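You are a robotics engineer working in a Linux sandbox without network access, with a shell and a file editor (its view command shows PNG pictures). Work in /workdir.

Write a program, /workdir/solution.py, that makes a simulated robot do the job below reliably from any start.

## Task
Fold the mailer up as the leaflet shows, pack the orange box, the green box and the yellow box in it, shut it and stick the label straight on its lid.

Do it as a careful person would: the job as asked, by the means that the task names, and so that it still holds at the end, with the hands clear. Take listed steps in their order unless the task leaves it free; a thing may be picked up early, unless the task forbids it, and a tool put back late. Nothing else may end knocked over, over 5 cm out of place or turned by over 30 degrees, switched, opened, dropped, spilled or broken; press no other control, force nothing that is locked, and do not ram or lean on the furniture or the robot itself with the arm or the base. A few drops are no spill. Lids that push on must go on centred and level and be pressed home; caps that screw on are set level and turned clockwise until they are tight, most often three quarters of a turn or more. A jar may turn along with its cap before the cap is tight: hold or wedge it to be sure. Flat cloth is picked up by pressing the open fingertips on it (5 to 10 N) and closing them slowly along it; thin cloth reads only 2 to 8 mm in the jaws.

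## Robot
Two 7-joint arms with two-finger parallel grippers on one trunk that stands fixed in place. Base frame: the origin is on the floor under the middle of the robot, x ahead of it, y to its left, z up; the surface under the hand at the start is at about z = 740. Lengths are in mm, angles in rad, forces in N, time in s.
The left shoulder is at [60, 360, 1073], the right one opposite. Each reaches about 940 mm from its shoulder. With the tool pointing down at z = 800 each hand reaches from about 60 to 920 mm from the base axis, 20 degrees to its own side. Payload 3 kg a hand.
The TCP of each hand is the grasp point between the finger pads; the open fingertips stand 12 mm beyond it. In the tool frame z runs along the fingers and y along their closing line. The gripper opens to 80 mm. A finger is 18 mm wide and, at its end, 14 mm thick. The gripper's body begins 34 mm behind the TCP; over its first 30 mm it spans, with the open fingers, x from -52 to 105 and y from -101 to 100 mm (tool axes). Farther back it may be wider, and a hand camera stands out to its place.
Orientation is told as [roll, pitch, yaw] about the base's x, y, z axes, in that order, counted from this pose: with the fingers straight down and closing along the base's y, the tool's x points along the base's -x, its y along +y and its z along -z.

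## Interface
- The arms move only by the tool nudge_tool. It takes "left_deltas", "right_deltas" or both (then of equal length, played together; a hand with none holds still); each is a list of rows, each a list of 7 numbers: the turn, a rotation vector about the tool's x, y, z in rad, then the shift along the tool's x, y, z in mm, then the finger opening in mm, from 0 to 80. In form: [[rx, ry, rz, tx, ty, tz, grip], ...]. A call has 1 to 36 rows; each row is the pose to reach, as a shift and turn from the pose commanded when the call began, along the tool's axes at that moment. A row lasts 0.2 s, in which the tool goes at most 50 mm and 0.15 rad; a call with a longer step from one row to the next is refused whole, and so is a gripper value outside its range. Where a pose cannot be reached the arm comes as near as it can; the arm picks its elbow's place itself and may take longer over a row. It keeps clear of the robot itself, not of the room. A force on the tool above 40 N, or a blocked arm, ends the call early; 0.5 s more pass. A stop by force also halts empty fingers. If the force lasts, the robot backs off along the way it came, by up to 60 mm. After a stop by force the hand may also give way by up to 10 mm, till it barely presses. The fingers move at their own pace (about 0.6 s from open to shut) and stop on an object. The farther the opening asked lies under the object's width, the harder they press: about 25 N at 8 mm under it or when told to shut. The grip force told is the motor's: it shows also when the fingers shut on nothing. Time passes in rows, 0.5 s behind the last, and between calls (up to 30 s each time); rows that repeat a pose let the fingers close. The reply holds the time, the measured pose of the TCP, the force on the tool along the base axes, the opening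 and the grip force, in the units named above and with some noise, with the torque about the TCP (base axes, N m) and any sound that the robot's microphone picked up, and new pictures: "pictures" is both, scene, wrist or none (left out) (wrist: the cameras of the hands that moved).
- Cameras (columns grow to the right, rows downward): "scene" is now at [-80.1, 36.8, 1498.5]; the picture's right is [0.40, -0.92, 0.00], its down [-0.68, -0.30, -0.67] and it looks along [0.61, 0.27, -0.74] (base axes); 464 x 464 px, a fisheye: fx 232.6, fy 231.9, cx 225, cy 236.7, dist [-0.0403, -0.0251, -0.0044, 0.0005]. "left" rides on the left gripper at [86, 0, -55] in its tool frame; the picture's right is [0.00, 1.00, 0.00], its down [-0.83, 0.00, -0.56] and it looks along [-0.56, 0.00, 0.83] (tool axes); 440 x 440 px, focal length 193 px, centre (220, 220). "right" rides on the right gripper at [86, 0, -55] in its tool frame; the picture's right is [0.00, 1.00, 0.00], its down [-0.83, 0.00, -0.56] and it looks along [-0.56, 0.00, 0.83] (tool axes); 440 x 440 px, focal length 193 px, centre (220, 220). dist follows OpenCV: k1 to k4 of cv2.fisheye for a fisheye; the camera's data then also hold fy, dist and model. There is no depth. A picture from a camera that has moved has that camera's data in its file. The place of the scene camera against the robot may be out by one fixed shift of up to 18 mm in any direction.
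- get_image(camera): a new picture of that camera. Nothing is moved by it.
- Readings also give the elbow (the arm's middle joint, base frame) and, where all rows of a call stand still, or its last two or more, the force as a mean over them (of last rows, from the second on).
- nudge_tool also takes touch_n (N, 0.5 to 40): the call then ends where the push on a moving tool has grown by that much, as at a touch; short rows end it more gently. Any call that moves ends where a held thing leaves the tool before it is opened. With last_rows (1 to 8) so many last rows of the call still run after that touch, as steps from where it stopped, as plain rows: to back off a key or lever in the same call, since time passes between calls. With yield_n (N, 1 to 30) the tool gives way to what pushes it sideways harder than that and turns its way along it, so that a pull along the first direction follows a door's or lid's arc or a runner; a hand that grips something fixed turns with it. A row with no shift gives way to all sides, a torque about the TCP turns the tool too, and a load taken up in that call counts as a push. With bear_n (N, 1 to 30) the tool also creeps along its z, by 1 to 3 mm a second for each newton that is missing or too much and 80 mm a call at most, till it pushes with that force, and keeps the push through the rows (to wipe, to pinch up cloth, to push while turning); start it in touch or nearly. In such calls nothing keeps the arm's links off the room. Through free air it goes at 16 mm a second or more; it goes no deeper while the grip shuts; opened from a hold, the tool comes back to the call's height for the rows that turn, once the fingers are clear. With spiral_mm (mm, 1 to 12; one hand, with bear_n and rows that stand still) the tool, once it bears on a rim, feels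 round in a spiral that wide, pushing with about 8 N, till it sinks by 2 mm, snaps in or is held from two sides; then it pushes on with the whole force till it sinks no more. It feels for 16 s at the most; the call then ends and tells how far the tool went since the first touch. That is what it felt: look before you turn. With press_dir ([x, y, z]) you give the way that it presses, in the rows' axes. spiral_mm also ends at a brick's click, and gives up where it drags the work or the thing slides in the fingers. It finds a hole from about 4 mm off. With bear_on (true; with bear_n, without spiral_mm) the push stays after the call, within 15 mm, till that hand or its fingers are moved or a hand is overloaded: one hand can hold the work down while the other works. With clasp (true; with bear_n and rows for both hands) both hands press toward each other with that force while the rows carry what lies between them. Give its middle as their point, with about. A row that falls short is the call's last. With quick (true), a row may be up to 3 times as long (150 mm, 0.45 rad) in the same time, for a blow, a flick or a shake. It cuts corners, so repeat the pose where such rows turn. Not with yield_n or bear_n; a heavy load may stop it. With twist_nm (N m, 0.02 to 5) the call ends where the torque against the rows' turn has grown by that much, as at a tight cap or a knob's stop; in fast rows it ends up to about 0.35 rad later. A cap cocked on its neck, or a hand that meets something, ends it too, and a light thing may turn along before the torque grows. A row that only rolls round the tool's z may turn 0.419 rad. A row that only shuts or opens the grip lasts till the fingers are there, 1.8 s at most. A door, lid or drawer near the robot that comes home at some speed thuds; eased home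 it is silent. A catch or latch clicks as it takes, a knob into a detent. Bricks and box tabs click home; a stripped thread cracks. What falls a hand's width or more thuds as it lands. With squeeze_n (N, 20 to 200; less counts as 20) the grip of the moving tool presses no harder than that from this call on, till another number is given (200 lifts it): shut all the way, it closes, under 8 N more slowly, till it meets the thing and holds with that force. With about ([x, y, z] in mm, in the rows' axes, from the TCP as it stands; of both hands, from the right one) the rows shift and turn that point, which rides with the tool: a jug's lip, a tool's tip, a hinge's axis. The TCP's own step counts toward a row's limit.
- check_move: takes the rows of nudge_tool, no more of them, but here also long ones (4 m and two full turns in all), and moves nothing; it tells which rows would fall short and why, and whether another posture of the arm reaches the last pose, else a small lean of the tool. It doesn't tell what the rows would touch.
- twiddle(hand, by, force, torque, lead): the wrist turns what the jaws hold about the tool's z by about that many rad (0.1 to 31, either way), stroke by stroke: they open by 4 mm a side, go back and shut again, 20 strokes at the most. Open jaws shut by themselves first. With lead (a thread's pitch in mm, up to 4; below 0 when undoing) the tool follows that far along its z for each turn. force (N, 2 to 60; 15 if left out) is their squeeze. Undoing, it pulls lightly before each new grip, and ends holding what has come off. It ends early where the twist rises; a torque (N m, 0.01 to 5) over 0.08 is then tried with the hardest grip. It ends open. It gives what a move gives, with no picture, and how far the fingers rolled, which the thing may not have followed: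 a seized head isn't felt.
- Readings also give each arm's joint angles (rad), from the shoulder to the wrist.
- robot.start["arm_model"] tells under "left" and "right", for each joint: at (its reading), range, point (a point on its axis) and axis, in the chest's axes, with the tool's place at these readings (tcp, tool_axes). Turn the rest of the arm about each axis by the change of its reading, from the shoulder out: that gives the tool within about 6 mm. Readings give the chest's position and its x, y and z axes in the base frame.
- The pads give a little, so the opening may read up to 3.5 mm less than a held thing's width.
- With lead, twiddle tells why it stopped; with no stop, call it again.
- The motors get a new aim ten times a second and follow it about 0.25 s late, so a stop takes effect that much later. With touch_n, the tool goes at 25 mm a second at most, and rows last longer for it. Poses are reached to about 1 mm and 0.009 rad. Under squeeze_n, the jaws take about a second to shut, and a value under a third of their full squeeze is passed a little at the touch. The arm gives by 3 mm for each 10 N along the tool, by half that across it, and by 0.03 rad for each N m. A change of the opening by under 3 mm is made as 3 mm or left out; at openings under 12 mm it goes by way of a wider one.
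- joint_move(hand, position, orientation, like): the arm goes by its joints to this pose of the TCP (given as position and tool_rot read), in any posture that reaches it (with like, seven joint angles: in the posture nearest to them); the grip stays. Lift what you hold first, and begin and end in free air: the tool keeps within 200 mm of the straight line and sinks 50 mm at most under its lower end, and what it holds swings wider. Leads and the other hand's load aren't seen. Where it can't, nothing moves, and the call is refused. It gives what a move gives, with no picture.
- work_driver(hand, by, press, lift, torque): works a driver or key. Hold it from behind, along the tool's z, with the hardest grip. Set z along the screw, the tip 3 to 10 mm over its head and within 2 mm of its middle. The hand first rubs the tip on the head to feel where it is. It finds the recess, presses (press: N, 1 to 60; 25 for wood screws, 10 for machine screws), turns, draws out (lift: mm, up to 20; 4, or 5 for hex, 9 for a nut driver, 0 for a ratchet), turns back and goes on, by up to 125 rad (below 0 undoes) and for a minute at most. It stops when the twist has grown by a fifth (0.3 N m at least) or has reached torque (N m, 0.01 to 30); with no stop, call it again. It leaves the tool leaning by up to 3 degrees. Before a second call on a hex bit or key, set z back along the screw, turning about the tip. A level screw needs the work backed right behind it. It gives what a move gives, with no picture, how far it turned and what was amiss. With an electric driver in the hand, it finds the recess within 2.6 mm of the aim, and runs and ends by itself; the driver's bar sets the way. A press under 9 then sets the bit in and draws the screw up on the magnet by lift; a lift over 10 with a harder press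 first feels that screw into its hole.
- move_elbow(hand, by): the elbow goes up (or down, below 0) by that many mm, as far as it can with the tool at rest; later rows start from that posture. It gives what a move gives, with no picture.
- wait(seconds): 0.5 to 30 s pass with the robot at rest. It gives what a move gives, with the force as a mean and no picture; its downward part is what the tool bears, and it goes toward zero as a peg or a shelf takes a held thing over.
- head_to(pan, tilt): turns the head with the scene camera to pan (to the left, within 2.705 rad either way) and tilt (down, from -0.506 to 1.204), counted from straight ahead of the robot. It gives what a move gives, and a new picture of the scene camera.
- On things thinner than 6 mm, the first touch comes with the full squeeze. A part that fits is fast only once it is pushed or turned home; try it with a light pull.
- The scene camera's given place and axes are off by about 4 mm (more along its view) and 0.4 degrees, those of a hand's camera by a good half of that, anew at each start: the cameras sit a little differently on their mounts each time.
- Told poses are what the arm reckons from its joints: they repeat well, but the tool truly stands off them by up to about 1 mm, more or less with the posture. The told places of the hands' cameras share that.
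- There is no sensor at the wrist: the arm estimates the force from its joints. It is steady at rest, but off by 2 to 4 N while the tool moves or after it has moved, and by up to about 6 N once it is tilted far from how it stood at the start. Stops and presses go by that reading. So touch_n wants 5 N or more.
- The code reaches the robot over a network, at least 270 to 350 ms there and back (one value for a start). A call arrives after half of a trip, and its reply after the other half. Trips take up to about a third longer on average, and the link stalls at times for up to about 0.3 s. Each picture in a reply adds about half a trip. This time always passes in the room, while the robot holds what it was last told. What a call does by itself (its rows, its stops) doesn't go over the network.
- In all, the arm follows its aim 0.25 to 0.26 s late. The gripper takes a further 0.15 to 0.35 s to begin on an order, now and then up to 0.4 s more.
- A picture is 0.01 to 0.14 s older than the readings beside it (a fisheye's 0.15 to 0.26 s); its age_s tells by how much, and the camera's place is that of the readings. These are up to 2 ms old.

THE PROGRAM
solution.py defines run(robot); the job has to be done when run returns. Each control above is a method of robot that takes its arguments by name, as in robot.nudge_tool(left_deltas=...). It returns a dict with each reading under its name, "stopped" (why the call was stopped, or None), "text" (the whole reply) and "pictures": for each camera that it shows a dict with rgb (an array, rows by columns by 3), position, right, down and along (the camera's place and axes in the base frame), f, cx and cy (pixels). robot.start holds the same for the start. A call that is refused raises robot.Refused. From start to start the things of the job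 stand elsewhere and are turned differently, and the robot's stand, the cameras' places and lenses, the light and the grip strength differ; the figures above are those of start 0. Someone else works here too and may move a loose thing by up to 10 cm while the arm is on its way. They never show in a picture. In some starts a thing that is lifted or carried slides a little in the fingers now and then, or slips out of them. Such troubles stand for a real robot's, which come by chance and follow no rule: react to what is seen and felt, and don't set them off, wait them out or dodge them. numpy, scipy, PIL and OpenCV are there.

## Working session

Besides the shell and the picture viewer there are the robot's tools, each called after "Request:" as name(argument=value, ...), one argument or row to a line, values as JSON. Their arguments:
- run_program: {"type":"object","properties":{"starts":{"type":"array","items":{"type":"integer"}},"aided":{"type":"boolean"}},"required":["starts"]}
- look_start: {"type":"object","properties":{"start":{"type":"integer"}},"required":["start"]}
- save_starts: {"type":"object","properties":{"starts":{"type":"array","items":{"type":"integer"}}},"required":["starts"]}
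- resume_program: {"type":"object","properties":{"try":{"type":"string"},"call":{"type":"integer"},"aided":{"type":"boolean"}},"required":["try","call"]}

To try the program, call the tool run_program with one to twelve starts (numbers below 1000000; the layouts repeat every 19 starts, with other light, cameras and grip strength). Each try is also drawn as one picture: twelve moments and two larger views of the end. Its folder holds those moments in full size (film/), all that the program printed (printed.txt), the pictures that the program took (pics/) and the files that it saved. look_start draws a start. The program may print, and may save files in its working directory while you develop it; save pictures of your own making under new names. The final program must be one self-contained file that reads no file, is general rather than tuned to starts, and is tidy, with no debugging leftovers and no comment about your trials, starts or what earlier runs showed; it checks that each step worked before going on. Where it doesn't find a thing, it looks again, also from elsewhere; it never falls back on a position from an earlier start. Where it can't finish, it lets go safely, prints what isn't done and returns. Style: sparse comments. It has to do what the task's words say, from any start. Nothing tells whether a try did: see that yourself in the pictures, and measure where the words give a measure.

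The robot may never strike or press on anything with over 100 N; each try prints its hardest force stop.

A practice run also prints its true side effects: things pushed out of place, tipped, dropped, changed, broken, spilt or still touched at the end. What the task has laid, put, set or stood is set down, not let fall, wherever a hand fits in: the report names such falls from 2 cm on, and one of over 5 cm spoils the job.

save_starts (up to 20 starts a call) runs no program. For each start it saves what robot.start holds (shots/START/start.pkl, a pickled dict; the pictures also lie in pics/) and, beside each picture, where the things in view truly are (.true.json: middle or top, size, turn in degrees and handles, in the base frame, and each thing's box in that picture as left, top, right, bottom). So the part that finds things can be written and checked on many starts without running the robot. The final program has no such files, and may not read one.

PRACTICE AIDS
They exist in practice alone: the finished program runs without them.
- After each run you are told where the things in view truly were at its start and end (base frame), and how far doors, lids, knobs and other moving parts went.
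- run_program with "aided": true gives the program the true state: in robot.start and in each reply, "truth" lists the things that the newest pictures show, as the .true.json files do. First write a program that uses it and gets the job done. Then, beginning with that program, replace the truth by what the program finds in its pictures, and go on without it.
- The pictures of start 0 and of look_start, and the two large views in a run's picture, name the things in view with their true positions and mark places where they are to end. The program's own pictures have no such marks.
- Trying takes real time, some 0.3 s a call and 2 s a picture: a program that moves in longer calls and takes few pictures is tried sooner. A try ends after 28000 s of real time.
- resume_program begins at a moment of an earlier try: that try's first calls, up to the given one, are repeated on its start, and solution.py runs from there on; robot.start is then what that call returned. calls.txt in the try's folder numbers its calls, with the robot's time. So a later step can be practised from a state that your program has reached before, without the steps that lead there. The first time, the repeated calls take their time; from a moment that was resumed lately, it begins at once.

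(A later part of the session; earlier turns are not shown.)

```bash
cd /workdir && sed -n 330,620p src/e_job.py
```

```text
            return at(axes, (-side * (76.3 + gap), side * (152 + gap), z), 0, (-9, 0, 12))

        for height in (110, 50, 50, 50, 50):
            before = self.mailer
            views = self.peek({side: [post(side, 10, height)] for side in HANDS}, 'both')
            self.mailer = find_mailer([view for view in views if view.camera.name != 'scene'], before)
            if not self.mailer:
                self.mailer = before
                raise Trouble('the blank has moved')
            if height < 100 and distance(before, self.mailer) < 3:
                break
        self.skim({side: post(side, 10, SKIM) for side in HANDS})
        posts = {side: post(side, 0.5, SKIM) for side in HANDS}
        self.both({side: [posts[side]] for side in HANDS}, step=2.5)
        poses = self.route(goal)[0]
        self.arms.move({side: [placed(posts[side], pose) for pose in poses + [goal] * 2] for side in HANDS})
        self.mailer.update(goal)
        self.fly({side: [post(side, 4, 1), post(side, 6, 10), post(side, 6, 100)] for side in HANDS})

    def raise_front(self):
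        """Hooks the front wall from below at the table's edge and bends it well past upright."""
        # So near the body only the farther arm has room to bend.
        side = 1 if self.mailer['y'] < 30 else -1
        hook, y = hand(180, 180, 20), np.clip(-side * self.mailer['y'] - 90, -55, 60)

        def holder(z, x=33, out=0):
            return against(hand(180, 0, 40), (x, side * (y - 105 - out), z), 80)

        def finger(x, z):
            return at(hook, (x, side * y, z), 0, (-9, 0, 12))

        def under(angle):
            radius = np.interp(angle, [25, 50, 70, 90], [70.5, 71, 71, 60])
            rim = finger(-61.5 - radius * cos(angle) - 1.5 * sin(angle), 1.5 + radius * sin(angle) - 1.5 * cos(angle))
            return shifted(rim, hook[:, 2] * np.interp(angle, [70, 90], [13, 0]))

        self.both({side: [tcp(hand(), (-60, side * y, 170)), finger(-145, 50)], -side: [holder(170, 33, 60), holder(80)]})
        self.fly({side: [finger(-145, -13)], -side: [holder(7)]})
        self.both({side: [finger(-131, -13)], -side: [holder(-3), holder(-6.5, 30)]}, step=1.6)
        self.go(side, *map(under, [*range(0, 140, 5), *range(140, 157, 2)]))
        self.arms.wait(8)
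        self.fly({side: [*map(under, range(150, 69, -10)), finger(-105, 80), tcp(hand(), (-110, side * y, 150))]})
        self.fly({-side: [holder(120)]})

    def raise_wing(self):
        """Clasps the lid by its wings and lifts the right one by friction, which gives a finger room beneath it."""
        def rim(side, angle, bite, by=0):
            if side > 0:
                return shifted(against(hand(-115), (205, 150 - bite, 0), 0, heading(90)), by)
            return shifted(at_rim(side, 205, 87.5, 62.5, angle, bite), by)

        self.both({side: [rim(side, 0, -30, 150 * UP)] for side in HANDS})
        self.skim({side: rim(side, 0, -8, SKIM * UP) for side in HANDS})
        self.both({side: [rim(side, 0, bite, SKIM * UP) for bite in (0, 4, 4)] for side in HANDS}, step=2)
        self.go(-1, *[rim(-1, angle, np.interp(angle, [30, 70], [4, 2])) for angle in range(3, 61, 3)])
        self.fly({-1: [rim(-1, angle, -4, -3 * UP) for angle in range(54, 15, -8)] + [rim(-1, 20, -15), rim(-1, 20, -15, 100 * UP)],
                  1: [rim(1, 0, bite, SKIM * UP) for bite in (2, 0, -2, -2, -2, -10)] + [rim(1, 0, -10, 130 * UP)]})

    def lift_back(self):
        """Lifts lid and back wall by the raised wing until they no longer lie flat."""
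        def under(angle, y=-97, up=0):
            point = (75.5 + 121 * cos(angle) - 12 * sin(angle), y, 2.3 + 121 * sin(angle) + 12 * cos(angle) + up)
            return at(hand(90, -90, 50), point, 0, (9, 0, 12))

        def holder(z):
            return tcp(hand(), (-28, 20, z), 80)

        self.both({1: [holder(200)], -1: [under(0, -190, 150), under(0, -165, 80)]})
        self.fly({1: [holder(19)], -1: [under(0, -152, 2)]})
        self.both({1: [holder(7.5)], -1: [under(0, -134)]}, step=1.6)
        # Close to its crease the wing carries the lid without folding.
        self.go(-1, under(0, -130, 10), under(0, -120, 26), under(0, -102, 2), under(2), under(6), step=5)
        self.go(-1, *map(under, range(8, 105, 4)))
        self.fly({-1: [under(angle, np.interp(angle, [32, 72, 104], [-122, -103, -97])) for angle in range(96, 31, -8)]})
        # The finger stays under the wing while the hold is changed, or the blank would tip onto its lid.
        self.fly({1: [holder(30), holder(150)]})
        self.hold_flap(1)
        self.fly({-1: [under(24, -122), under(24, -190)]})

    def raise_back(self):
        """Pushes the back wall well past upright with a finger behind the lid."""
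        if self.mailer['back'] < 20:
            self.lift_back()
        else:
            self.go(-1, shifted(behind_lid(18, 130), 130 * UP))
            self.hold_flap(1)
        self.fly({-1: [behind_lid(18, 110)]})
        self.go(-1, *map(behind_lid, [18, *range(20, 125, 4), *range(127, 149, 3)]))
        self.arms.wait(20)
        self.fly({-1: [*map(behind_lid, range(140, 55, -8)), behind_lid(56, 140)]})
        self.let_go(1)

    def push_wing(self, side, axes, y, start, end, dwell=0):
        """Pushes a wing of the standing lid along x."""
        away = (start, side * 230, 140)
        self.fly({side: [at(axes, (start, side * 230, 190)), at(axes, away), at(axes, (start, side * y, 137))]})
        self.go(side, *[at(axes, (end, side * y, 137))] * (1 + dwell), step=14)
        self.fly({side: [at(axes, (start, side * (y + 5), 137)), at(axes, away)]})

    def fold_ears(self, side):
        """Sweeps both ears inward one by one, then bends them together past square."""
        def jaws(x, y, grip, z=20, skew=0):
            return at(hand((-90 - skew) * side, (90 - skew) * side, 50), (x, side * y, z), grip, (9, 0, 12))

        self.hold_flap(-side, STEEP)
        if self.mailer['back'] > 76:
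            # With the back wall leaning out a little, its ear swings clear of the side flap.
            self.push_wing(-1, hand(90, -90, 70), 118, 0, 78)
        self.fly({side: [jaws(20, 230, 80, 150), jaws(20, 220, 80, 90)]})
        self.go(side, jaws(30, 175, 80, 40), jaws(56, 162, 80), jaws(56, 134, 80), step=20)
        # The skew keeps the palm off the end of the front ear.
        self.go(side, jaws(20, 134, 80), jaws(0, 132, 80), jaws(2, 122, 56, 20, 6), *[jaws(3, 105, 44, 20, 12)] * 2, step=8)
        self.go(side, jaws(3, 135, 44, 20, 12), jaws(0, 185, 44), jaws(-125, 185, 0), jaws(-125, 134, 0), step=20)
        self.go(side, jaws(-70, 136, 0), jaws(-50, 130, 0), jaws(-36, 116, 0), jaws(-32, 99, 0), step=8)
        # Met on their ends instead of their faces, the ears would jam like struts.
        self.go(side, jaws(-32, 160, 0), *[jaws(2, 160, 72)] * 2, jaws(2, 150, 72), step=20)
        self.go(side, jaws(2, 122, 72), jaws(2, 117, 60), jaws(3, 112, 50), jaws(3, 108, 44), step=8)
        self.go(side, jaws(3, 95, 48), jaws(3, 86, 57), jaws(3, 81, 65), jaws(3, 76, 76), step=3)
        for x in (-1, 7):
            self.go(side, jaws(x, 76, 76), step=2)
            self.arms.wait(5)
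        self.fly({side: [jaws(0, 130, 50, 30), jaws(0, 200, 50, 80)]}, step=15)
        self.let_go(-side)

    def stand_walls(self):
        """Nudges the front and back wall upright."""
        axes = hand(-90, 90, 60)
        self.hold_flap(-1, STEEP)
        self.fly({1: [at(axes, (-110, 200, 150)), at(axes, (-110, 170, 70))]})
        self.go(1, *[at(axes, (x, y, 55)) for x, y in ((-110, 80), (-78, 80), (-75, 80), (-95, 80))], at(axes, (-95, 200, 90)), step=15)
        self.push_wing(1, axes, 135, 95 + 135 * cos(self.mailer['back']) / sin(self.mailer['back']), 66)
        self.let_go(-1)

    def flatten_wing(self):
        """Pinches the right wing and bends it back out of the right wall's way."""
        def jaws(angle, grip=0, radius=45, z=146):
            return tcp(hand(90 - angle, -90 - angle, 75), (65, -87.5, z) + radius * heading(-90 - angle), grip)

        start = min(self.mailer['wing', -1], 20)
        self.hold_wall()
        self.fly({-1: [jaws(start, 56, 150, 190), jaws(start, 56, 100)]})
        self.go(-1, jaws(start, 56), *[jaws(start)] * 3, step=15)
        self.go(-1, *map(jaws, [*np.linspace(start, -24, 9), -24, -24, -24, -17, -10, -4]))
        self.fly({-1: [jaws(-4, 30)] * 3 + [jaws(-4, 30, 140)]}, step=20)
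        self.let_go(1)

    def fold_wall(self, side):
        hold = self.hold_wall if side < 0 else lambda: self.hold_flap(-1)
        x = -5 if side > 0 else -25
        outer, fold = self.mailer['outer', side], self.mailer['top', side] + self.mailer['inner', side]
        hold()
        if outer + fold < 24:
            self.lift_flap(side)
        if outer < 10:
            self.crease_wall(side, x, np.clip(outer + fold, 26, 60))
        self.roll_wall(side, x)
        try:
            self.latch_wall(side, x)
        except Trouble:
            # A wall that has not locked springs against the jaws and would lift the mailer with them.
            self.let_go(-side)
            hold()
            point, axes, _ = self.here(side)
            self.fly({side: [(point, axes, 80)] * 4})
            raise
        self.let_go(-side)

    def lift_flap(self, side):
        """Lifts the end of a side flap by friction, then again from beneath, and bends its inner wall up."""
        def rim(angle, bite, by=0):
            return shifted(at_rim(side, 0, 176, 72, angle, bite), by)

        self.go(side, rim(0, -8, 130 * UP))
        self.skim({side: rim(0, -8, SKIM * UP)})
        self.go(side, *[rim(0, bite, SKIM * UP) for bite in (2, 6, 6)], step=1.3)
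        self.go(side, *[rim(angle, np.interp(angle, [20, 60], [6, 3])) for angle in range(3, 55, 3)])
        self.go(side, *[rim(angle, -4) for angle in range(54, 5, -8)], rim(6, 4, SKIM * UP), step=5)
        self.go(side, *[rim(angle, np.interp(angle, [10, 60], [6, 14])) for angle in range(10, 87, 4)])
        self.fly({side: [*[rim(angle, 8) for angle in range(78, 27, -10)], rim(28, -12), rim(28, -12, 90 * UP)]})

    def crease_wall(self, side, x, slope):
        """Pinches the inner wall and raises the outer wall with it, which breaks the crease at the floor."""
        def jaws(outer, fold, grip=0, radius=48, tilt=None):
            axes = hand(180, 90 * side, 90 - outer - fold if tilt is None else tilt)
            return at(axes, on_wall(side, x, outer, fold, radius), grip, (0, side * max(grip / 2, 1.5), 12))

        entry = jaws(0, slope - 12, 76, 77, 0)
        self.fly({side: [shifted(entry, 120 * UP), shifted(entry, 30 * UP)]})
        self.go(side, entry, jaws(2, max(slope - 12, 25), 70, 64, 0), jaws(7, 45, 56, 54, 5), jaws(12, 62, 40),
                *[jaws(12, 62, grip) for grip in (28, 16, 8, 0, 0)], step=6)
        if self.arms.width(side) < 1:
            raise Trouble('the inner wall is not in the jaws')
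        self.go(side, *[jaws(outer, 58 + 0.35 * outer) for outer in range(15, 55, 3)])
        self.fly({side: [jaws(40, 62), jaws(26, 48), *[jaws(26, 48, 14)] * 3, jaws(26, 48, 14, 100)]}, step=8)

    def roll_wall(self, side, x):
        """Rolls the flap up over the ears until the jaws straddle it."""
        def behind(outer):
            # Columns: outer wall, fold, the contact's distance from the fold, the hand's tilt, its opening.
            stations = np.array([(14, 22, 66, 25, 0), (16, 40, 52, 25, 0), (20, 54, 52, 25, 0), (32, 68, 53, 28, 0),
                                 (58, 78, 53, 43, 78), (70, 85, 47, 39, 72), (76, 87, 45, 34, 42), (88, 90, 45, 22, 42)])
            _, fold, radius, tilt, grip = (np.interp(outer, stations[:, 0], column) for column in stations.T)
            axes = hand(180, 90 * side, tilt)
            corners = fingertips(grip) @ axes.T
            foremost = np.average(corners, 0, np.exp(-side * corners[:, 1] / 1.5))
            return on_wall(side, x, outer, fold, radius) - foremost * (0, 1, 1), axes, grip

        def straddle(z, tilt, grip):
            return at(hand(180, 90 * side, tilt), (x, side * 101, z), grip, (0, side * grip / 2, 12))

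        self.fly({side: [shifted(behind(14), 90 * UP), behind(14)]})
        self.go(side, *map(behind, range(16, 89, 2)), step=7)
        self.go(side, straddle(50, 10, 42), straddle(35, 0, 42), step=4)
        self.go(side, *[straddle(35, 0, grip) for grip in (36, 30, 24, 20)], step=3)

    def latch_wall(self, side, x):
        """Squeezes the double wall, then presses its top down and inward until the tabs click into the floor."""
        def palm(z, tilt=0, grip=0):
            return at(hand(180, -90 * side, tilt), (x, side * 95, z - 20), grip, (0, 0, -14))

        self.arms.clicked = False
        # The closing jaws shift the mailer a little, so the holding hand eases off.
        point, axes = self.arms.pose(-side)
        self.arms.move({-side: [(point - 3 * UP, axes, 80) if side > 0 else (point, axes, 0)]})
        self.go(side, *[palm(82)] * 4, step=2)
        if not 6 < self.arms.width(side) < 30:
            raise Trouble('the wall is not in the jaws')
        for _ in range(4):
            if self.arms.width(side) < 12:
                break
            self.go(side, *[palm(82, 6)] * 3, *[palm(82, -4)] * 3, palm(82), swing=0.045)
        # Tilted, the loose jaws keep the inner wall flat without braking it.
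        self.go(side, *[palm(82, 0, 14)] * 4, *[palm(82, 16, 14)] * 2, swing=0.05)
        z = 65.5
        self.go(side, *[palm(z, 16, 14)] * 2, step=1.6)
        if side > 0:
            # While the back wall leans in, the corner of its ear keeps the wall's top up.
            self.let_go(-1)
            self.fly({-1: [behind_lid(68, 130), behind_lid(68)]})
            self.go(-1, behind_lid(80), behind_lid(91), step=5)
        for tilt, push in ((18, 32), (18, 34), (20, 36), (16, 36), (20, 38), (18, 38), (16, 42), (18, 42)):
            if not self.arms.clicked:
                z -= np.clip((push - np.linalg.norm(self.arms.force(side))) / 2.8, -1, 1.5)
                self.go(side, *[palm(73, tilt, 14)] * 3, *[palm(z, tilt, 14)] * 2, step=1.6)
        self.go(side, palm(76, 10, 14), step=5, swing=0.06)
        if side > 0:
            self.fly({-1: [behind_lid(91, 130)]})
        if not self.arms.clicked:
            raise Trouble('the tabs did not click')
        self.fly({side: [*[palm(76, 10, 30)] * 2, palm(82, 0, 30), palm(140, 0, 30)]}, step=10, swing=0.06)

    # -- Packing --

    def choose_grip(self, name):
        """The box's frame turned so that the hand comes from the end with most room, and the opening to use."""
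        box, (_, _, back, _), width = self.boxes[name], SLOTS[name], BOXES[name][1]
        others = [place(ring(*np.divide(BOXES[other], 2), 16, 4), pose) for other, pose in self.boxes.items() if pose and other != name]
        obstacles = np.vstack([*others, surface(mailer_bodies(self.mailer)), place(ring(80, 60), self.label)])
        choices = []
        for yaw in ((box['yaw'] + 40) % 180 - 40 + flip for flip in (0, -180, 180)):
            for spare in (16, 8):
                half = (width + spare) / 2
                room = [(-back - 14, -back + 10, -half - 17, half + 17, 5), (-back - 60, -back + 35, -104, 104, 45),
                        (-back - 135, -back, -18, 18, 30)]
                gap = clearance(room, dict(box, yaw=yaw), obstacles)[0]
                if -110 < yaw < 155:
                    choices.append((min(gap, 4) + spare / 10 - abs(yaw - 50) / 200, dict(box, yaw=yaw), 2 * half))
        worth, frame, opening = max(choices, key=lambda choice: choice[0])
        if worth < -3:
            raise Trouble(f'there is no room to take the {name} box')
        return frame, opening

    def box_view(self, waypoint, frame):
        view, = self.peek({-1: [waypoint]}, frame=frame, step=30)
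        view.clear *= 1 - cv2.dilate(view.cover(mailer_bodies(self.mailer)), np.ones((7, 7)))
        return view

    def find_boxes(self, name):
        """Looks for the boxes that are left, on the board and then round the mailer, until the named one is seen."""
        board = dict(self.board, yaw=(self.board['yaw'] + 40) % 180 - 40)
        spots = [(board, 0, 0), (board, 0, 90), (board, 0, -90), (board, -70, 0)]
        for frame, x, y in spots + [(self.mailer, x, y) for x, y in ((0, -230), (120, -260), (-70, -200))]:
            view = self.box_view(tcp(hand(), (x - 10, y, 220), 80), frame)
            below = dict(frame, **dict(zip('xy', place((x, y, 0), frame))))
            self.boxes = {other: find_box(view, other, below, self.board, (170, 245)) for other in self.boxes}
            if self.boxes[name]:
                return
        raise Trouble(f'the {name} box cannot be found')

    def pick(self, name):
        """Takes a box, looking at it until it has stayed put; returns the frame that it was taken in."""
```

```bash
cd /workdir && sed -n 620,880p src/e_job.py
```

```text
        """Takes a box, looking at it until it has stayed put; returns the frame that it was taken in."""
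        self.go(1, *self.aside(1))
        self.find_boxes(name)
        for height in (80, 40, 40, 40, 40, 40):
            frame, opening = self.choose_grip(name)
            self.boxes[name] = find_box(self.box_view(at_box(name, height, opening), frame), name, frame, self.board)
            if not self.boxes[name]:
                raise Trouble(f'the {name} box is not where it was')
            if height < 80 and distance(frame, self.boxes[name]) < 6:
                break
        frame, opening = self.choose_grip(name)
        self.go(-1, at_box(name, 20, opening), at_box(name, 0, opening), *[at_box(name, 0, 0)] * 4, frame=frame, step=5)
        if abs(self.arms.width(-1) - BOXES[name][1] + 2) > 5:
            raise Trouble(f'the {name} box is not in the jaws')
        self.boxes[name] = None
        return frame

    def put_back(self, name, frame):
        """Sets a box down along an arc about its free end, which lays it flat if it hangs."""
        reach = BOXES[name][0] / 2 + SLOTS[name][2]
        arc = [shifted(at_box(name, 2 + reach * sin(angle), 0), (reach * (1 - cos(angle)), 0, 0)) for angle in range(80, -1, -5)]
        self.go(-1, self.lifted(-1, 165))
        self.go(-1, shifted(arc[0], 90 * UP), *arc, frame=frame, step=30)

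    def pack(self, name):
        (x, y, z), tilt, _, _ = SLOTS[name]
        axes, opening = hand(180, 90, tilt), BOXES[name][1] + 7

        def way(grip):
            return [tcp(hand(), (-25, -170, 138), grip), tcp(axes, (x, 0.7 * y, 135), grip), tcp(axes, (x, 0.8 * y, z + 25), grip)]

        frame = self.pick(name)
        try:
            self.go(-1, at_box(name, 100, 0), frame=frame, step=25, carrying=True)
            view, = self.peek({-1: way(0)[:1]}, step=30, carrying=True)
            if hanging(view, name, *self.arms.pose(-1)):
                raise Trouble(f'the {name} box has swung down in the jaws')
            self.go(-1, *way(0)[1:], step=30, carrying=True)
            self.go(-1, tcp(axes, (x, y, z)), step=4, carrying=True)
        except Trouble:
            if self.arms.width(-1) > 20:
                self.put_back(name, frame)
            raise
        self.fly({-1: [tcp(axes, (x, y, z), opening)] * 4 + way(opening)[::-1]}, step=30)

    # -- Shutting --

    def fold_tuck(self):
        """Pinches the tuck flap from the side and rolls it forward."""
        def jaws(angle, y=-72, grip=0):
            point = knee(0) + 52 * np.array([-sin(angle), 0, cos(angle)]) + (0, y, 0)
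            return tcp(turn((0, 1, 0), -angle) @ hand(90, -90, 90), point, grip)

        self.pin(1)
        self.fly({-1: [jaws(0, -230, 70), jaws(0, -130, 70)]})
        self.go(-1, jaws(0, -72, 70), *[jaws(0)] * 4, step=20)
        self.go(-1, *map(jaws, [*range(5, 101, 5), 100, 100, 100, *range(95, 59, -5)]))
        self.fly({-1: [jaws(58, -72, 30)] * 3 + [jaws(58, -220, 30)]}, step=25)
        self.let_go(1)

    def fold_wing(self, side):
        """Brings a wing round with one finger and squeezes it against the lid."""
        def jaws(x, y, grip=60):
            return at(hand(-90 * side, 90 * side, 80), (x + grip / 2, side * y, 145), grip)

        def round_to(angle):
            radius = np.interp(angle, [0, 90, 150], [48, 46, 42])
            x = 66 - radius * sin(angle) + 1.5 * cos(angle) + np.interp(angle, [80, 100], [14, 0])
            return jaws(x, 87.5 + radius * cos(angle) + 1.5 * sin(angle), 60 if angle < 115 else 68 - x)

        self.pin(-side)
        self.fly({side: [jaws(106, 220), jaws(106, 135)]}, step=30)
        self.go(side, *map(round_to, range(0, 111, 10)))
        self.go(side, *map(round_to, range(115, 156, 5)), step=4)
        self.arms.wait(4)
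        self.fly({side: [*map(round_to, range(145, 114, -10)), jaws(24, 85), jaws(24, 130), jaws(24, 220)]}, step=15)
        self.let_go(-side)

    def shut_lid(self):
        """Straddles the crease of the tuck flap, carries the lid down with the flap bent in, and presses it home."""
        def jaws(x, z, grip):
            return at(hand(90), (x + grip / 2, 0, z), grip)

        def hug(lid, tuck, radius):
            angle = lid + tuck
            x, _, z = knee(lid) + [1.5 * cos(angle) - radius * sin(angle), 0, 1.5 * sin(angle) + radius * cos(angle)]
            rear = 62.2 + (1.5 - (z - 74.5) * sin(lid)) / cos(lid)
            return jaws(x, z, min(80, rear - x))

        def on_lid(lid, radius):
            return jaws(-17.8 - radius * sin(lid) + 1.5 * cos(lid), 74.5 + radius * cos(lid) + 1.5 * sin(lid), 80)

        self.go(1, tcp(hand(90), (20, 230, 300), 60))
        self.pin(-1)
        self.fly({1: [jaws(34, 290, 60), jaws(34, 255, 60)]})
        self.go(1, jaws(34, 230, 60), jaws(31, 213, 60), jaws(27, 195, 60), jaws(22, 180, 60), hug(0, 112, 48), step=5)
        self.go(1, *[hug(lid, 112, np.interp(lid, [20, 40, 61], [48, 44, 36])) for lid in range(3, 58, 3)])
        self.go(1, *[hug(lid, np.interp(lid, [62, 70], [112, 106]), np.interp(lid, [58, 70], [37, 27])) for lid in range(58, 71, 2)])
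        self.go(1, on_lid(68, 50), on_lid(66, 72), on_lid(67, 95), on_lid(80, 97), step=4)
        self.go(1, on_lid(88, 100), on_lid(92, 100), on_lid(92, 100), step=2)
        self.fly({1: [on_lid(70, 100), jaws(-100, 200, 80)]}, step=15)
        self.let_go(-1)

    # -- The label --

    def holds_label(self):
        return 0.1 < self.arms.width(1) < 2

    def spot_label(self):
        """Looks at the label on the feeder until it has stayed put."""
        self.fly({1: [self.lifted(1, 170)], -1: self.aside(-1)})
        for x, z in ((45, 110), (45, 70), (30, 90), (60, 90), (45, 70)):
            views = self.peek({1: [tcp(hand(), (x, 0, z), 80)]}, frame=self.label)
            before, found = self.label, find_label(views, self.label)
            self.label = found or find_feeder(views + self.overview(), self.table) or before
            if found and z < 100 and distance(before, found) < 3:
                return
        raise Trouble('the label cannot be made out')

    def peel_label(self):
        """Pinches the label's free end and lifts it off the feeder."""
        end, inward = np.array([-41.0, 0, 0]), np.array([sin(45), 0, -cos(45)])
        closing = [nip(end + up * UP, grip) for grip, up in ((40, 0), (30, 0), (20, 0), (10, 1), (0, 3), (0, 4), (0, 4), (0, 4))]
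        for _ in range(4):
            try:
                if not self.holds_label():
                    self.spot_label()
                    self.fly({1: [nip(end - 60 * inward + 80 * UP, 40), nip(end - 40 * inward, 40)]}, frame=self.label)
                    self.go(1, *closing, frame=self.label, step=8)
                self.go(1, nip(end + (39, 0, 104)), frame=self.label, step=5)
                if self.holds_label():
                    return
            except Trouble:
                if not self.holds_label():
                    self.withdraw()
        raise Trouble('the label does not come off the feeder')

    def stick_label(self):
        """Sets the hanging label's far edge on the lid, lays it down, and pins it while the jaws let go."""
        def corner(x, z, grip=0, tilt=45):
            return nip(np.array([x - 3, 0, z]), grip, tilt, grip / 2)

        def arc(angle):
            return corner(58.7 - 98 * cos(angle), 75 + 98 * sin(angle), 0, np.interp(angle, [10, 53], [52, 45]))

        presser = hand(-40, -40, 40)
        self.fly({1: [corner(0, 180)]}, step=12)
        if not self.holds_label():
            raise Trouble('the label has left the jaws')
        self.go(1, corner(0, 170), corner(0, 154), step=3)
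        self.go(1, *map(arc, range(51, 14, -3)))
        self.go(1, corner(-36.5, 92, 0, 52), step=2)
        self.go(-1, tcp(hand(-60, -60, 40), (60, -230, 200)))
        self.press(-1, presser, np.array([35, -10, 76.5]), 0, 2.5, against(presser, (100, -100, 150)))
        self.go(1, *[corner(-36.5, 92, grip, 52) for grip in (4, 8, 12, 12, 12)])
        self.go(1, corner(-45, 92, 12, 52), corner(-75, 86, 12, 52), step=2)
        self.fly({1: [corner(-85, 105, 12, 52), corner(-70, 180, 12, 45), *self.aside(1)]}, step=25)
        self.fly({-1: [against(presser, (35, -10, 95)), at(hand(), (35, 0, 95))]}, step=20)
        # The lid's free end gives way by a few mm.
        for x, y, _ in block((42, 14, -14, -42), (-20, 20), [0]):
            self.go(-1, *[at(hand(), (x, y, z + 0.045 * x)) for z in (82, 77, 74.5, 72.5, 70.5, 70.5, 82)])

    def check_parcel(self):
        self.look()
        if not self.shut():
            self.attempt(self.shut_lid, [], SHUT, self.shut)
        middle = dict(self.mailer, z=TABLE + 76.5)
        label = find_label([view for view in self.views if view.camera.name != 'scene'], middle)
        if not label or distance(label, middle) > 20:
            raise Trouble('the label is not seen straight on the lid')

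    # -- The order of work --

    def attempt(self, step, rooms, angles=(), done=None):
        """Does a step and looks at what came of it, up to five times.

        angles gives, for each crease that moves, the angle it should come to rest at and by how much it may miss.
        """
        angles = dict(angles)
        for _ in range(5):
            trouble = None
            try:
                if rooms and self.mailer['lid'] < 30:
                    self.make_room(rooms)
                step()
            except Trouble as error:
                trouble = error
                self.withdraw()
            self.look({crease: float(angle) for crease, (angle, _) in angles.items()})
            folded = all(abs(self.mailer[crease] - angle) <= slack for crease, (angle, slack) in angles.items())
            if done() if done else folded and not trouble:
                return
        raise trouble or Trouble('it does not look as it should')

    def squared(self):
        depth = local((self.mailer['x'], self.mailer['y'], 0), self.table)[0]
        return 88 < depth < 110 and abs(self.mailer['yaw'] - self.table['yaw']) < 3

    def shut(self):
        return self.mailer['lid'] > 82 and self.mailer['back'] > 85 and self.mailer['tuck'] > 65

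    def steps(self):
        rooms = list(ROOM)

        def step(action, room, angles=(), done=None):
            return lambda: self.attempt(action, rooms[rooms.index(room):] if room else [], angles, done)

        def ears(wall, angle):
            return {(wall + ' ear', side): (angle, 90) for side in HANDS}

        def inward(side):
            return {('front ear', side): (85, 25), ('back ear', side): (85, 25), 'front': (80, 20), 'back': (64, 25)}

        def double(side):
            return {('outer', side): (90, 6), ('top', side): (80, 40), ('inner', side): (100, 40),
                    ('front ear', side): (90, 25), ('back ear', side): (90, 25), 'front': (89, 8), 'back': (89, 8)}

        def pack(name):
            self.attempt(lambda: self.pack(name), rooms[rooms.index('pack'):], (), lambda: packed(self.views, name, self.mailer))
            del self.boxes[name]

        return [
            ('find the things', self.survey),
            ('lay the blank square', step(lambda: self.square_up(rooms), None, (), self.squared)),
            ('raise the front wall', step(self.raise_front, None, {'front': (86, 8), **ears('front', -26)})),
            ('raise a wing', step(self.raise_wing, 'wing', {('wing', -1): (30, 13), ('wing', 1): (0, 15)})),
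            ('raise the back wall', step(self.raise_back, 'back', {'back': (82, 7), 'lid': (0, 20), ('wing', -1): (33, 30),
                                                                  **ears('back', -4)})),
            ('fold in the right ears', step(lambda: self.fold_ears(-1), 'right ears', inward(-1))),
            ('fold in the left ears', step(lambda: self.fold_ears(1), 'left ears', inward(1))),
            ('stand the walls upright', step(self.stand_walls, 'left ears', {'front': (90, 6), 'back': (88, 5), ('wing', 1): (0, 20)})),
            ('fold and lock the left wall', step(lambda: self.fold_wall(1), 'left wall', double(1))),
            ('flatten the right wing', step(self.flatten_wing, 'right wall', {('wing', -1): (-4, 14)})),
            ('fold and lock the right wall', step(lambda: self.fold_wall(-1), 'right wall', double(-1))),
            *[(f'pack the {name} box', lambda name=name: pack(name)) for name in BOXES],
            ('fold the tuck flap', step(self.fold_tuck, 'lid', {'tuck': (51, 14), 'lid': (0, 15)})),
            ('fold the right wing', step(lambda: self.fold_wing(-1), 'lid', {('wing', -1): (90, 15), 'lid': (0, 15)})),
            ('fold the left wing', step(lambda: self.fold_wing(1), 'lid', {('wing', 1): (90, 15), 'lid': (0, 15)})),
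            ('shut the lid', step(self.shut_lid, 'lid', SHUT, self.shut)),
            ('peel the label', self.peel_label),
            ('stick the label on', self.stick_label),
            ('check the parcel', self.check_parcel)]


def run(robot):
    job = Job(robot)
    steps = job.steps()
    for i, (_, step) in enumerate(steps):
        try:
            step()
        except Trouble as trouble:
            job.withdraw()
            print(f'Stopped: {trouble}. Not done: ' + ', '.join(name for name, _ in steps[i:]) + '.')
            return
    print('The mailer is folded, packed, shut and labelled.')
```

```bash
cd /workdir && python3 build.py && cat dev.py
```

```text
# ======== DEV ========
import pickle, time, traceback, base64, zlib
STATE = None
STOP = None
DENSE = ()
KEYS = ()
SHORT = {'front': 'F', 'back': 'B', 'lid': 'lid', 'tuck': 'tuck', **{(k, s): n + v for s, n in ((1, 'l'), (-1, 'r')) for k, v in {'front ear': 'FE', 'back ear': 'BE', 'wing': 'W', 'outer': 'O', 'top': 'T', 'inner': 'I'}.items()}}
LONG = {'mailer front wall': 'front', 'mailer back wall': 'back', 'mailer lid': 'lid', 'mailer tuck flap': 'tuck', **{f'mailer {HANDS[s]} {a}': (k, s) for s in HANDS for a, k in {'front ear': 'front ear', 'back ear': 'back ear', 'lid wing': 'wing', 'outer wall': 'outer', 'wall top': 'top', 'inner wall': 'inner'}.items()}}
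QR = np.array([[-2.86, -1.73, -2.86, 0.1, -2.86, -0.58, -3.65], [2.86, 1.73, 2.86, 3.04, 2.86, 3.12, 2.08]])
def L(*a):
    with open('log.txt', 'a') as f: print(*a, file=f)
def truth_of(reply):
    T = {}
    for t in reply.get('truth') or []:
        if t['name'] in LONG: T[LONG[t['name']]] = t['now']
        elif t['name'] == 'mailer': T.update(x=t['centre'][0], y=t['centre'][1], yaw=(t['yaw'] + 180) % 180 - 90, tilt=t['tilt'], zz=t['centre'][2])
        else: T[t['name']] = t
    for t in reply.get('truth') or []:
        if 'back' not in T and 'x' in T and t['name'].endswith('back ear') and t['now'] > 40:
            c = local(t['centre'], dict(x=T['x'], y=T['y'], z=TABLE, yaw=T['yaw'])); r = 28 * sin(t['now'])
            T['back'] = np.degrees(np.arctan2(c[2] - 1.5, c[0] - 61.5) - np.arctan2(r, 36))
    return T
def fmt(p): return '(%.1f,%.1f,%.1f)' % (p['x'], p['y'], p['yaw']) if p and 'x' in p else str(None)
class Proxy:
    def __init__(s, r, n=0): s.r, s.n, s.Refused, s.start, s.job, s.last, s.T = r, n, r.Refused, r.start, None, r.start, {}
    def __getattr__(s, name):
        f = getattr(s.r, name)
        def call(**k):
            where = [fr for fr in traceback.extract_stack() if fr.name not in ('move', 'both', 'go', 'fly', 'call', 'peek', 'wait', '<lambda>')][-1]
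            dense = name == 'nudge_tool' and 'pictures' not in k and any(fr.name in DENSE for fr in traceback.extract_stack())
            if dense: k['pictures'] = 'both'
            try: rep = f(**k)
            except s.Refused as e:
                L('   REFUSED', where.name, e); raise
            s.n += 1; s.last = rep if rep['pictures'] else s.last; s.T.update(truth_of(rep))
            msg = ''
            for side, h in HANDS.items():
                if h + '_deltas' in k:
                    o, ax, _ = s.job.arms.aim[side]; want = o + ax @ np.array(k[h + '_deltas'][-1][3:6])
                    e = (np.array(rep[h + '_position']) - want) @ turn(UP, s.job.mailer['yaw'])
                    msg += ' %s[%d] e=%s w=%.1f' % (h[0], len(k[h + '_deltas']), ','.join('%.1f' % v for v in e), rep[h + '_width']) + (' g=%.0f' % rep[h + '_grip_force'] if rep[h + '_grip_force'] > 2 and rep[h + '_width'] > 1 else '')
                q = np.array(rep[h + '_joint angles']); mg = np.minimum(q - QR[0], QR[1] - q)
                if h + '_deltas' in k and mg.min() < 0.15 or k.get('hand') == h: msg += ' %sq=%s' % (h[0], ','.join('%.1f' % v for v in q))
                F = np.array(rep[h + '_ft_force']) @ turn(UP, s.job.mailer['yaw'])
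                if np.abs(F).max() > 4: msg += ' %sF=%s' % (h[0], ','.join('%.0f' % v for v in F))
            odd = [l for l in rep['text'].split('\n') if any(w in l for w in ('reach', 'heard', 'short', 'itself', 'near'))]
            L(s.n, 't=%.0f' % rep['clock'], '%s:%d' % (where.name, where.lineno), msg, 'STOP ' + rep['stopped'][:90] if rep['stopped'] else '', *[l[:200] for l in odd])
            if dense:
                T = truth_of(rep); L('        T', fmt(T), 'tilt', T.get('tilt'), *['%s=%.1f' % (n, T[k]) for k, n in SHORT.items() if abs(T.get(k, 0)) > 2.5 and (not KEYS or n in KEYS)])
            return rep
        return call
def pack_pics(views):
    return [(v.camera.name, {**v.picture, 'rgb': cv2.imencode('.png', v.picture['rgb'])[1]}, v.opening) for v in views]
_vinit = View.__init__
def vinit(s, c, p, opening=None): _vinit(s, c, p, opening); s.opening = opening
View.__init__ = vinit
PX = None
def record(kind, views, *args):
    with open('looks.pkl', 'ab') as f:
        pickle.dump(dict(kind=kind, n=PX.n, pics=pack_pics(views), args=args, truth=truth_of(PX.last), cams={n: dict(c.__dict__) for n, c in PX.job.cameras.items()}), f)
_fm, _fl, _fb, _pk = find_mailer, find_label, find_box, packed
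def find_mailer(views, state, moved=(), span=None):
    t = time.process_time(); out = _fm(views, state, moved, span); record('mailer', views, dict(state), list(moved), span, out); T = truth_of(PX.last)
    if out: L('   SEEN', fmt(out), 'true', fmt(T), 'tilt', T.get('tilt'), 'ov=%.2f' % overlap(views, 'brown', mailer_bodies(out)), *['%s=%.0f/%s' % (n, out[k], '%.0f' % T[k] if k in T else '?') for k, n in SHORT.items() if abs(out[k]) > 2.5 or abs(T.get(k, 0)) > 2.5], 'cpu %.1f' % (time.process_time() - t))
    else: L('   NOT SEEN span', span, 'true', fmt(T), *['%s=%.0f' % (n, T[k]) for k, n in SHORT.items() if abs(T.get(k, 0)) > 2.5])
    return out
def tt(name):
    t = truth_of(PX.last).get(name); return t and (t['centre'], t['yaw'], t['tilt'])
def find_label(views, guess):
    out = _fl(views, guess); record('label', views, dict(guess), out); L('   LABEL', fmt(out), 'true', tt('label')); return out
def find_box(view, name, guess, board, *a):
    out = _fb(view, name, guess, board, *a); record('box', [view], name, dict(guess), board, a, out); L('   BOX', name, fmt(out), 'true', tt(name + ' box')); return out
def packed(views, name, mailer):
    out = _pk(views, name, mailer); record('packed', views, name, dict(mailer), out); t = tt(name + ' box')
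    L('   PACKED', name, out, t and (local(t[0], mailer).round(), t[1] - round(mailer['yaw']), t[2])); return out
_sw = hanging
def hanging(view, name, *a):
    out = _sw(view, name, *a); record('swing', [view], name, a, out); L('   SWING', name, out); return out
_bp = Job.best_place
def best_place(s, rooms, depths):
    g, gap = _bp(s, rooms, depths); L('   ROOM', rooms[0], 'now %.0f' % s.gaps(rooms[0], s.mailer)[0], 'best', fmt(g), '%.0f' % gap); return g, gap
Job.best_place = best_place
_att = Job.withdraw
def withdraw(s):
    import sys
    L('   WITHDRAW', str(sys.exc_info()[1])[:60], *[f'{fr.name}:{fr.lineno}' for fr in traceback.extract_tb(sys.exc_info()[2])]); _att(s)
Job.withdraw = withdraw
def run(robot):
    global PX
    st = pickle.loads(zlib.decompress(base64.b64decode(STATE))) if STATE else None
    PX = px = Proxy(robot, st['n'] if st else 0)
    if st: px.start = dict(robot.start, pictures={})
    job = px.job = Job(px)
    if st:
        job.__dict__.update(st['job'])
        for n, d in st['cams'].items(): job.cameras[n] = Camera.__new__(Camera); job.cameras[n].__dict__.update(d)
        if st['boxes']: job.look()
    steps = job.steps(); states = {}
    for i, (name, step) in enumerate(steps):
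        if st and i < st['i']: continue
        states[i] = dict(i=i, name=name, n=px.n, boxes=name.startswith('pack'), job={k: pickle.loads(pickle.dumps(v)) for k, v in job.__dict__.items() if k not in ('robot', 'arms', 'cameras', 'views')}, cams={n: dict(c.__dict__) for n, c in job.cameras.items()})
        pickle.dump(states, open('states.pkl', 'wb'))
        if i == STOP: print('stopped before', name); return
        L('==', i, name, 'call', px.n)
        try: step()
        except Trouble as trouble:
            job.withdraw(); print(f'Stopped in {i} {name}: {trouble}'); L('FAILED', name, trouble); return
        except Exception:
            L('FAILED', traceback.format_exc()); raise
        if i == 0: L('   table', fmt(job.table), 'board', fmt(job.board), 'label', fmt(job.label), *[(n, c.fix.round(1)) for n, c in job.cameras.items()])
    L('DONE'); print('done')
```

Request:
run_program(
  starts=[64,65,66,67,68,69,70,71,72,73,74,75],
  aided=true,
)

```text
start 64: the program ran to its end; ended at 1030 s after 296 calls; force stops 0; side effects: none; picture: runs/114_start64/film.png
truly, at the start (base frame, mm): mailer middle [571.0, -93.0, 741.0], turned -115.0 degrees; orange box middle [587.0, -420.0, 756.0], turned -79.0 degrees; mailer inside top [574.0, -95.0, 743.0], turned -115.0 degrees; green box middle [670.0, -408.0, 756.0], turned -86.0 degrees; yellow box middle [753.0, -395.0, 756.0], turned -80.0 degrees; label middle [662.0, 282.0, 815.0], turned -86.0 degrees; mailer right inner wall middle [479.0, -287.0, 741.0], turned to 0.0 degrees (shut 90.0, open 0.0); mailer right wall top middle [495.0, -251.0, 741.0], turned to 0.0 degrees (shut 90.0, open 0.0); mailer right outer wall middle [513.0, -215.0, 741.0], turned to 0.0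 degrees (shut 90.0, open 0.0); mailer left front ear middle [536.0, 59.0, 741.0], turned to -0.0 degrees (shut 90.0, open 0.0); mailer right back ear middle [605.0, -246.0, 741.0], turned to 0.0 degrees (shut 90.0, open 0.0); mailer left wall top middle [646.0, 64.0, 741.0], turned to 0.0 degrees (shut 90.0, open 0.0); mailer left inner wall middle [663.0, 100.0, 741.0], turned to 0.0 degrees (shut 90.0, open 0.0); mailer left outer wall middle [629.0, 28.0, 741.0], turned to 0.0 degrees (shut 90.0, open 0.0); service kit board middle [671.0, -408.0, 744.0], turned -82.0 degrees; mailer right front ear middle [431.0, -163.0, 741.0], turned to -0.0 degrees (shut 90.0, open 0.0)
truly, at the end (base frame, mm): label middle [481.0, -67.0, 814.0], turned -82.0 degrees; service kit board middle [671.0, -408.0, 744.0], turned -82.0 degrees; mailer left wall top middle [468.0, 27.0, 815.0], turned to 77.1 degrees (shut 90.0, open 0.0); label feeder middle [688.0, 284.0, 777.0], turned -86.0 degrees; mailer right wall top middle [495.0, -161.0, 815.0], turned to 87.5 degrees (shut 90.0, open 0.0); mailer left outer wall middle [468.0, 31.0, 778.0], turned to 89.8 degrees (shut 90.0, open 0.0); mailer right outer wall middle [496.0, -164.0, 778.0], turned to 89.6 degrees (shut 90.0, open 0.0); mailer left lid wing middle [471.0, 20.0, 785.0], turned to 89.4 degrees (shut 90.0, open 0.0); mailer left inner wall middle [469.0, 24.0, 780.0], turned to 102.2 degrees (shut 90.0, open 0.0); mailer right inner wall middle [495.0, -157.0, 779.0], turned to 91.9 degrees (shut 90.0, open 0.0); mailer lid middle [482.0, -67.0, 812.0], turned to 91.5 degrees (shut 90.0, open 0.0); mailer back wall middle [542.0, -58.0, 778.0], turned to 90.7 degrees (shut 90.0, open 0.0); mailer front wall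 middle [420.0, -76.0, 778.0], turned to 89.4 degrees (shut 90.0, open 0.0)
truly, parts that move: mailer right inner wall turns from 90 (shut) to 0 (open) degrees: 0 at the start, 0 to 134.3 on the way, 91.9 at the end; mailer right wall top turns from 90 (shut) to 0 (open) degrees: 0 at the start, -1 to 88.8 on the way, 87.5 at the end; mailer right outer wall turns from 90 (shut) to 0 (open) degrees: 0 at the start, -3.8 to 90.4 on the way, 89.6 at the end; mailer left front ear turns from 90 (shut) to 0 (open) degrees: -0 at the start, -39.4 to 145 on the way, 89.6 at the end; mailer right back ear turns from 90 (shut) to 0 (open) degrees: 0 at the start, -19.1 to 147.2 on the way, 89.6 at the end; mailer left wall top turns from 90 (shut) to 0 (open) degrees: 0 at the start, -1.2 to 81.9 on the way, 77.1 at the end; mailer left inner wall turns from 90 (shut) to 0 (open) degrees: 0 at the start, 0 to 134.2 on the way, 102.2 at the end; mailer left outer wall turns from 90 (shut) to 0 (open) degrees: 0 at the start, -0.3 to 90.4 on the way, 89.8 at the end
done

start 65: the program ran to its end; ended at 985 s after 288 calls; force stops 0; side effects: none; picture: runs/114_start65/film.png
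truly, at the start (base frame, mm): mailer middle [518.0, -83.0, 741.0], turned -77.0 degrees; orange box middle [575.0, -469.0, 756.0], turned -56.0 degrees; mailer inside top [521.0, -82.0, 743.0], turned -77.0 degrees; green box middle [647.0, -427.0, 756.0], turned -63.0 degrees; yellow box middle [719.0, -384.0, 756.0], turned -57.0 degrees; label middle [648.0, 320.0, 815.0], turned -73.0 degrees; mailer left outer wall middle [488.0, 49.0, 741.0], turned to 0.0 degrees (shut 90.0, open 0.0); mailer left wall top middle [480.0, 87.0, 741.0], turned to 0.0 degrees (shut 90.0, open 0.0); mailer left inner wall middle [471.0, 126.0, 741.0], turned to 0.0 degrees (shut 90.0, open 0.0); mailer left front ear middle [397.0, 15.0, 741.0], turned to -0.0 degrees (shut 90.0, open 0.0); mailer left back ear middle [585.0, 57.0, 741.0], turned to 0.0 degrees (shut 90.0, open 0.0); mailer right inner wall middle [564.0, -292.0, 741.0], turned to 0.0 degrees (shut 90.0, open 0.0); mailer front wall middle [422.0, -104.0, 741.0], turned to 0.0 degrees (shut 90.0, open 0.0); mailer back wall middle [613.0, -62.0, 741.0], turned to -0.0 degrees (shut 90.0, open 0.0); mailer right wall top middle [556.0, -254.0, 741.0], turned to 0.0 degrees (shut 90.0, open 0.0); mailer left lid wing middle [683.0, 71.0, 741.0], turned to 0.0 degrees (shut 90.0, open 0.0)
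truly, at the end (base frame, mm): label middle [478.0, -58.0, 814.0], turned -82.0 degrees; service kit board middle [648.0, -426.0, 744.0], turned -59.0 degrees; label feeder middle [672.0, 328.0, 777.0], turned -73.0 degrees; mailer left wall top middle [467.0, 36.0, 815.0], turned to 79.1 degrees (shut 90.0, open 0.0); mailer right wall top middle [496.0, -152.0, 815.0], turned to 79.2 degrees (shut 90.0, open 0.0); mailer left outer wall middle [466.0, 39.0, 778.0], turned to 89.7 degrees (shut 90.0, open 0.0); mailer right outer wall middle [497.0, -155.0, 778.0], turned to 89.7 degrees (shut 90.0, open 0.0); mailer left inner wall middle [467.0, 32.0, 780.0], turned to 100.2 degrees (shut 90.0, open 0.0); mailer left lid wing middle [470.0, 28.0, 785.0], turned to 90.1 degrees (shut 90.0, open 0.0); mailer right inner wall middle [496.0, -148.0, 780.0], turned to 100.1 degrees (shut 90.0, open 0.0); mailer lid middle [482.0, -58.0, 812.0], turned to 91.5 degrees (shut 90.0, open 0.0); mailer back wall middle [542.0, -48.0, 778.0], turned to 90.7 degrees (shut 90.0, open 0.0); mailer front wall middle [420.0, -68.0, 778.0], turned to 89.1 degrees (shut 90.0, open 0.0)
truly, parts that move: mailer left outer wall turns from 90 (shut) to 0 (open) degrees: 0 at the start, -0.2 to 90.4 on the way, 89.7 at the end; mailer left wall top turns from 90 (shut) to 0 (open) degrees: 0 at the start, -0.8 to 81.9 on the way, 79.1 at the end; mailer left inner wall turns from 90 (shut) to 0 (open) degrees: 0 at the start, 0 to 134 on the way, 100.2 at the end; mailer left front ear turns from 90 (shut) to 0 (open) degrees: -0 at the start, -42 to 145 on the way, 89.6 at the end; mailer left back ear turns from 90 (shut) to 0 (open) degrees: 0 at the start, -19.1 to 146.6 on the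 way, 89.6 at the end; mailer right inner wall turns from 90 (shut) to 0 (open) degrees: 0 at the start, 0 to 129.7 on the way, 100.1 at the end; mailer front wall turns from 90 (shut) to 0 (open) degrees: 0 at the start, 0 to 151.8 on the way, 89.1 at the end; mailer back wall turns from 90 (shut) to 0 (open) degrees: -0 at the start, -0 to 144.4 on the way, 90.7 at the end
done

start 66: the program ran to its end; ended at 1094 s after 325 calls; force stops 1, the hardest at 40 N; side effects: none; picture: runs/114_start66/film.png
truly, at the start (base frame, mm): mailer middle [379.0, -63.0, 741.0], turned -89.0 degrees; orange box middle [602.0, -343.0, 756.0], turned 115.0 degrees; mailer inside top [383.0, -63.0, 743.0], turned -89.0 degrees; green box middle [524.0, -374.0, 756.0], turned 108.0 degrees; yellow box middle [446.0, -405.0, 756.0], turned 114.0 degrees; label middle [501.0, 381.0, 815.0], turned -83.0 degrees; mailer left lid wing middle [571.0, 56.0, 741.0], turned to 0.0 degrees (shut 90.0, open 0.0); service kit board middle [523.0, -375.0, 744.0], turned 112.0 degrees; mailer left back ear middle [473.0, 62.0, 741.0], turned to 0.0 degrees (shut 90.0, open 0.0); mailer lid middle [574.0, -59.0, 741.0], turned to -0.0 degrees (shut 90.0, open 0.0); mailer left wall top middle [376.0, 112.0, 741.0], turned to 0.0 degrees (shut 90.0, open 0.0); mailer left inner wall middle [375.0, 151.0, 741.0], turned to 0.0 degrees (shut 90.0, open 0.0); mailer left outer wall middle [376.0, 72.0, 741.0], turned to 0.0 degrees (shut 90.0, open 0.0); mailer back wall middle [477.0, -61.0, 741.0], turned to -0.0 degrees (shut 90.0, open 0.0); mailer tuck flap middle [666.0, -57.0, 741.0], turned to -0.0 degrees (shut 90.0, open 0.0); mailer right inner wall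 middle [383.0, -277.0, 741.0], turned to 0.0 degrees (shut 90.0, open 0.0)
truly, at the end (base frame, mm): label middle [483.0, -2.0, 814.0], turned -84.0 degrees; mailer left wall top middle [473.0, 93.0, 814.0], turned to 90.5 degrees (shut 90.0, open 0.0); mailer left lid wing middle [475.0, 85.0, 785.0], turned to 90.1 degrees (shut 90.0, open 0.0); mailer left outer wall middle [473.0, 96.0, 778.0], turned to 89.6 degrees (shut 90.0, open 0.0); mailer left inner wall middle [473.0, 89.0, 778.0], turned to 89.0 degrees (shut 90.0, open 0.0); service kit board middle [523.0, -375.0, 744.0], turned 112.0 degrees; mailer lid middle [483.0, -2.0, 812.0], turned to 91.5 degrees (shut 90.0, open 0.0); label feeder middle [527.0, 384.0, 777.0], turned -83.0 degrees; mailer back wall middle [543.0, 4.0, 778.0], turned to 90.7 degrees (shut 90.0, open 0.0); mailer front wall middle [420.0, -8.0, 778.0], turned to 89.4 degrees (shut 90.0, open 0.0); mailer right wall top middle [491.0, -97.0, 814.0], turned to 94.4 degrees (shut 90.0, open 0.0); mailer right outer wall middle [491.0, -100.0, 778.0], turned to 89.7 degrees (shut 90.0, open 0.0); mailer right inner wall middle [491.0, -93.0, 778.0], turned to 85.1 degrees (shut 90.0, open 0.0)
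truly, parts that move: mailer left lid wing turns from 90 (shut) to 0 (open) degrees: 0 at the start, -1.2 to 157.1 on the way, 90.1 at the end; mailer left back ear turns from 90 (shut) to 0 (open) degrees: 0 at the start, -19.3 to 146.5 on the way, 90 at the end; mailer lid turns from 90 (shut) to 0 (open) degrees: -0 at the start, -1.9 to 91.5 on the way, 91.5 at the end; mailer left wall top turns from 90 (shut) to 0 (open) degrees: 0 at the start, -0.9 to 94.8 on the way, 90.5 at the end; mailer left inner wall turns from 90 (shut) to 0 (open) degrees: 0 at the start, 0 to 123.1 on the way, 89 at the end; mailer left outer wall turns from 90 (shut) to 0 (open) degrees: 0 at the start, -1.1 to 90.4 on the way, 89.6 at the end; mailer back wall turns from 90 (shut) to 0 (open) degrees: -0 at the start, -0 to 144.5 on the way, 90.7 at the end; mailer tuck flap turns from 90 (shut) to 0 (open) degrees: -0 at the start, -1.2 to 111.5 on the way, 88.5 at the end
done

start 67: the program ran to its end; ended at 1103 s after 323 calls; force stops 3, the hardest at 41 N; side effects: none; picture: runs/114_start67/film.png
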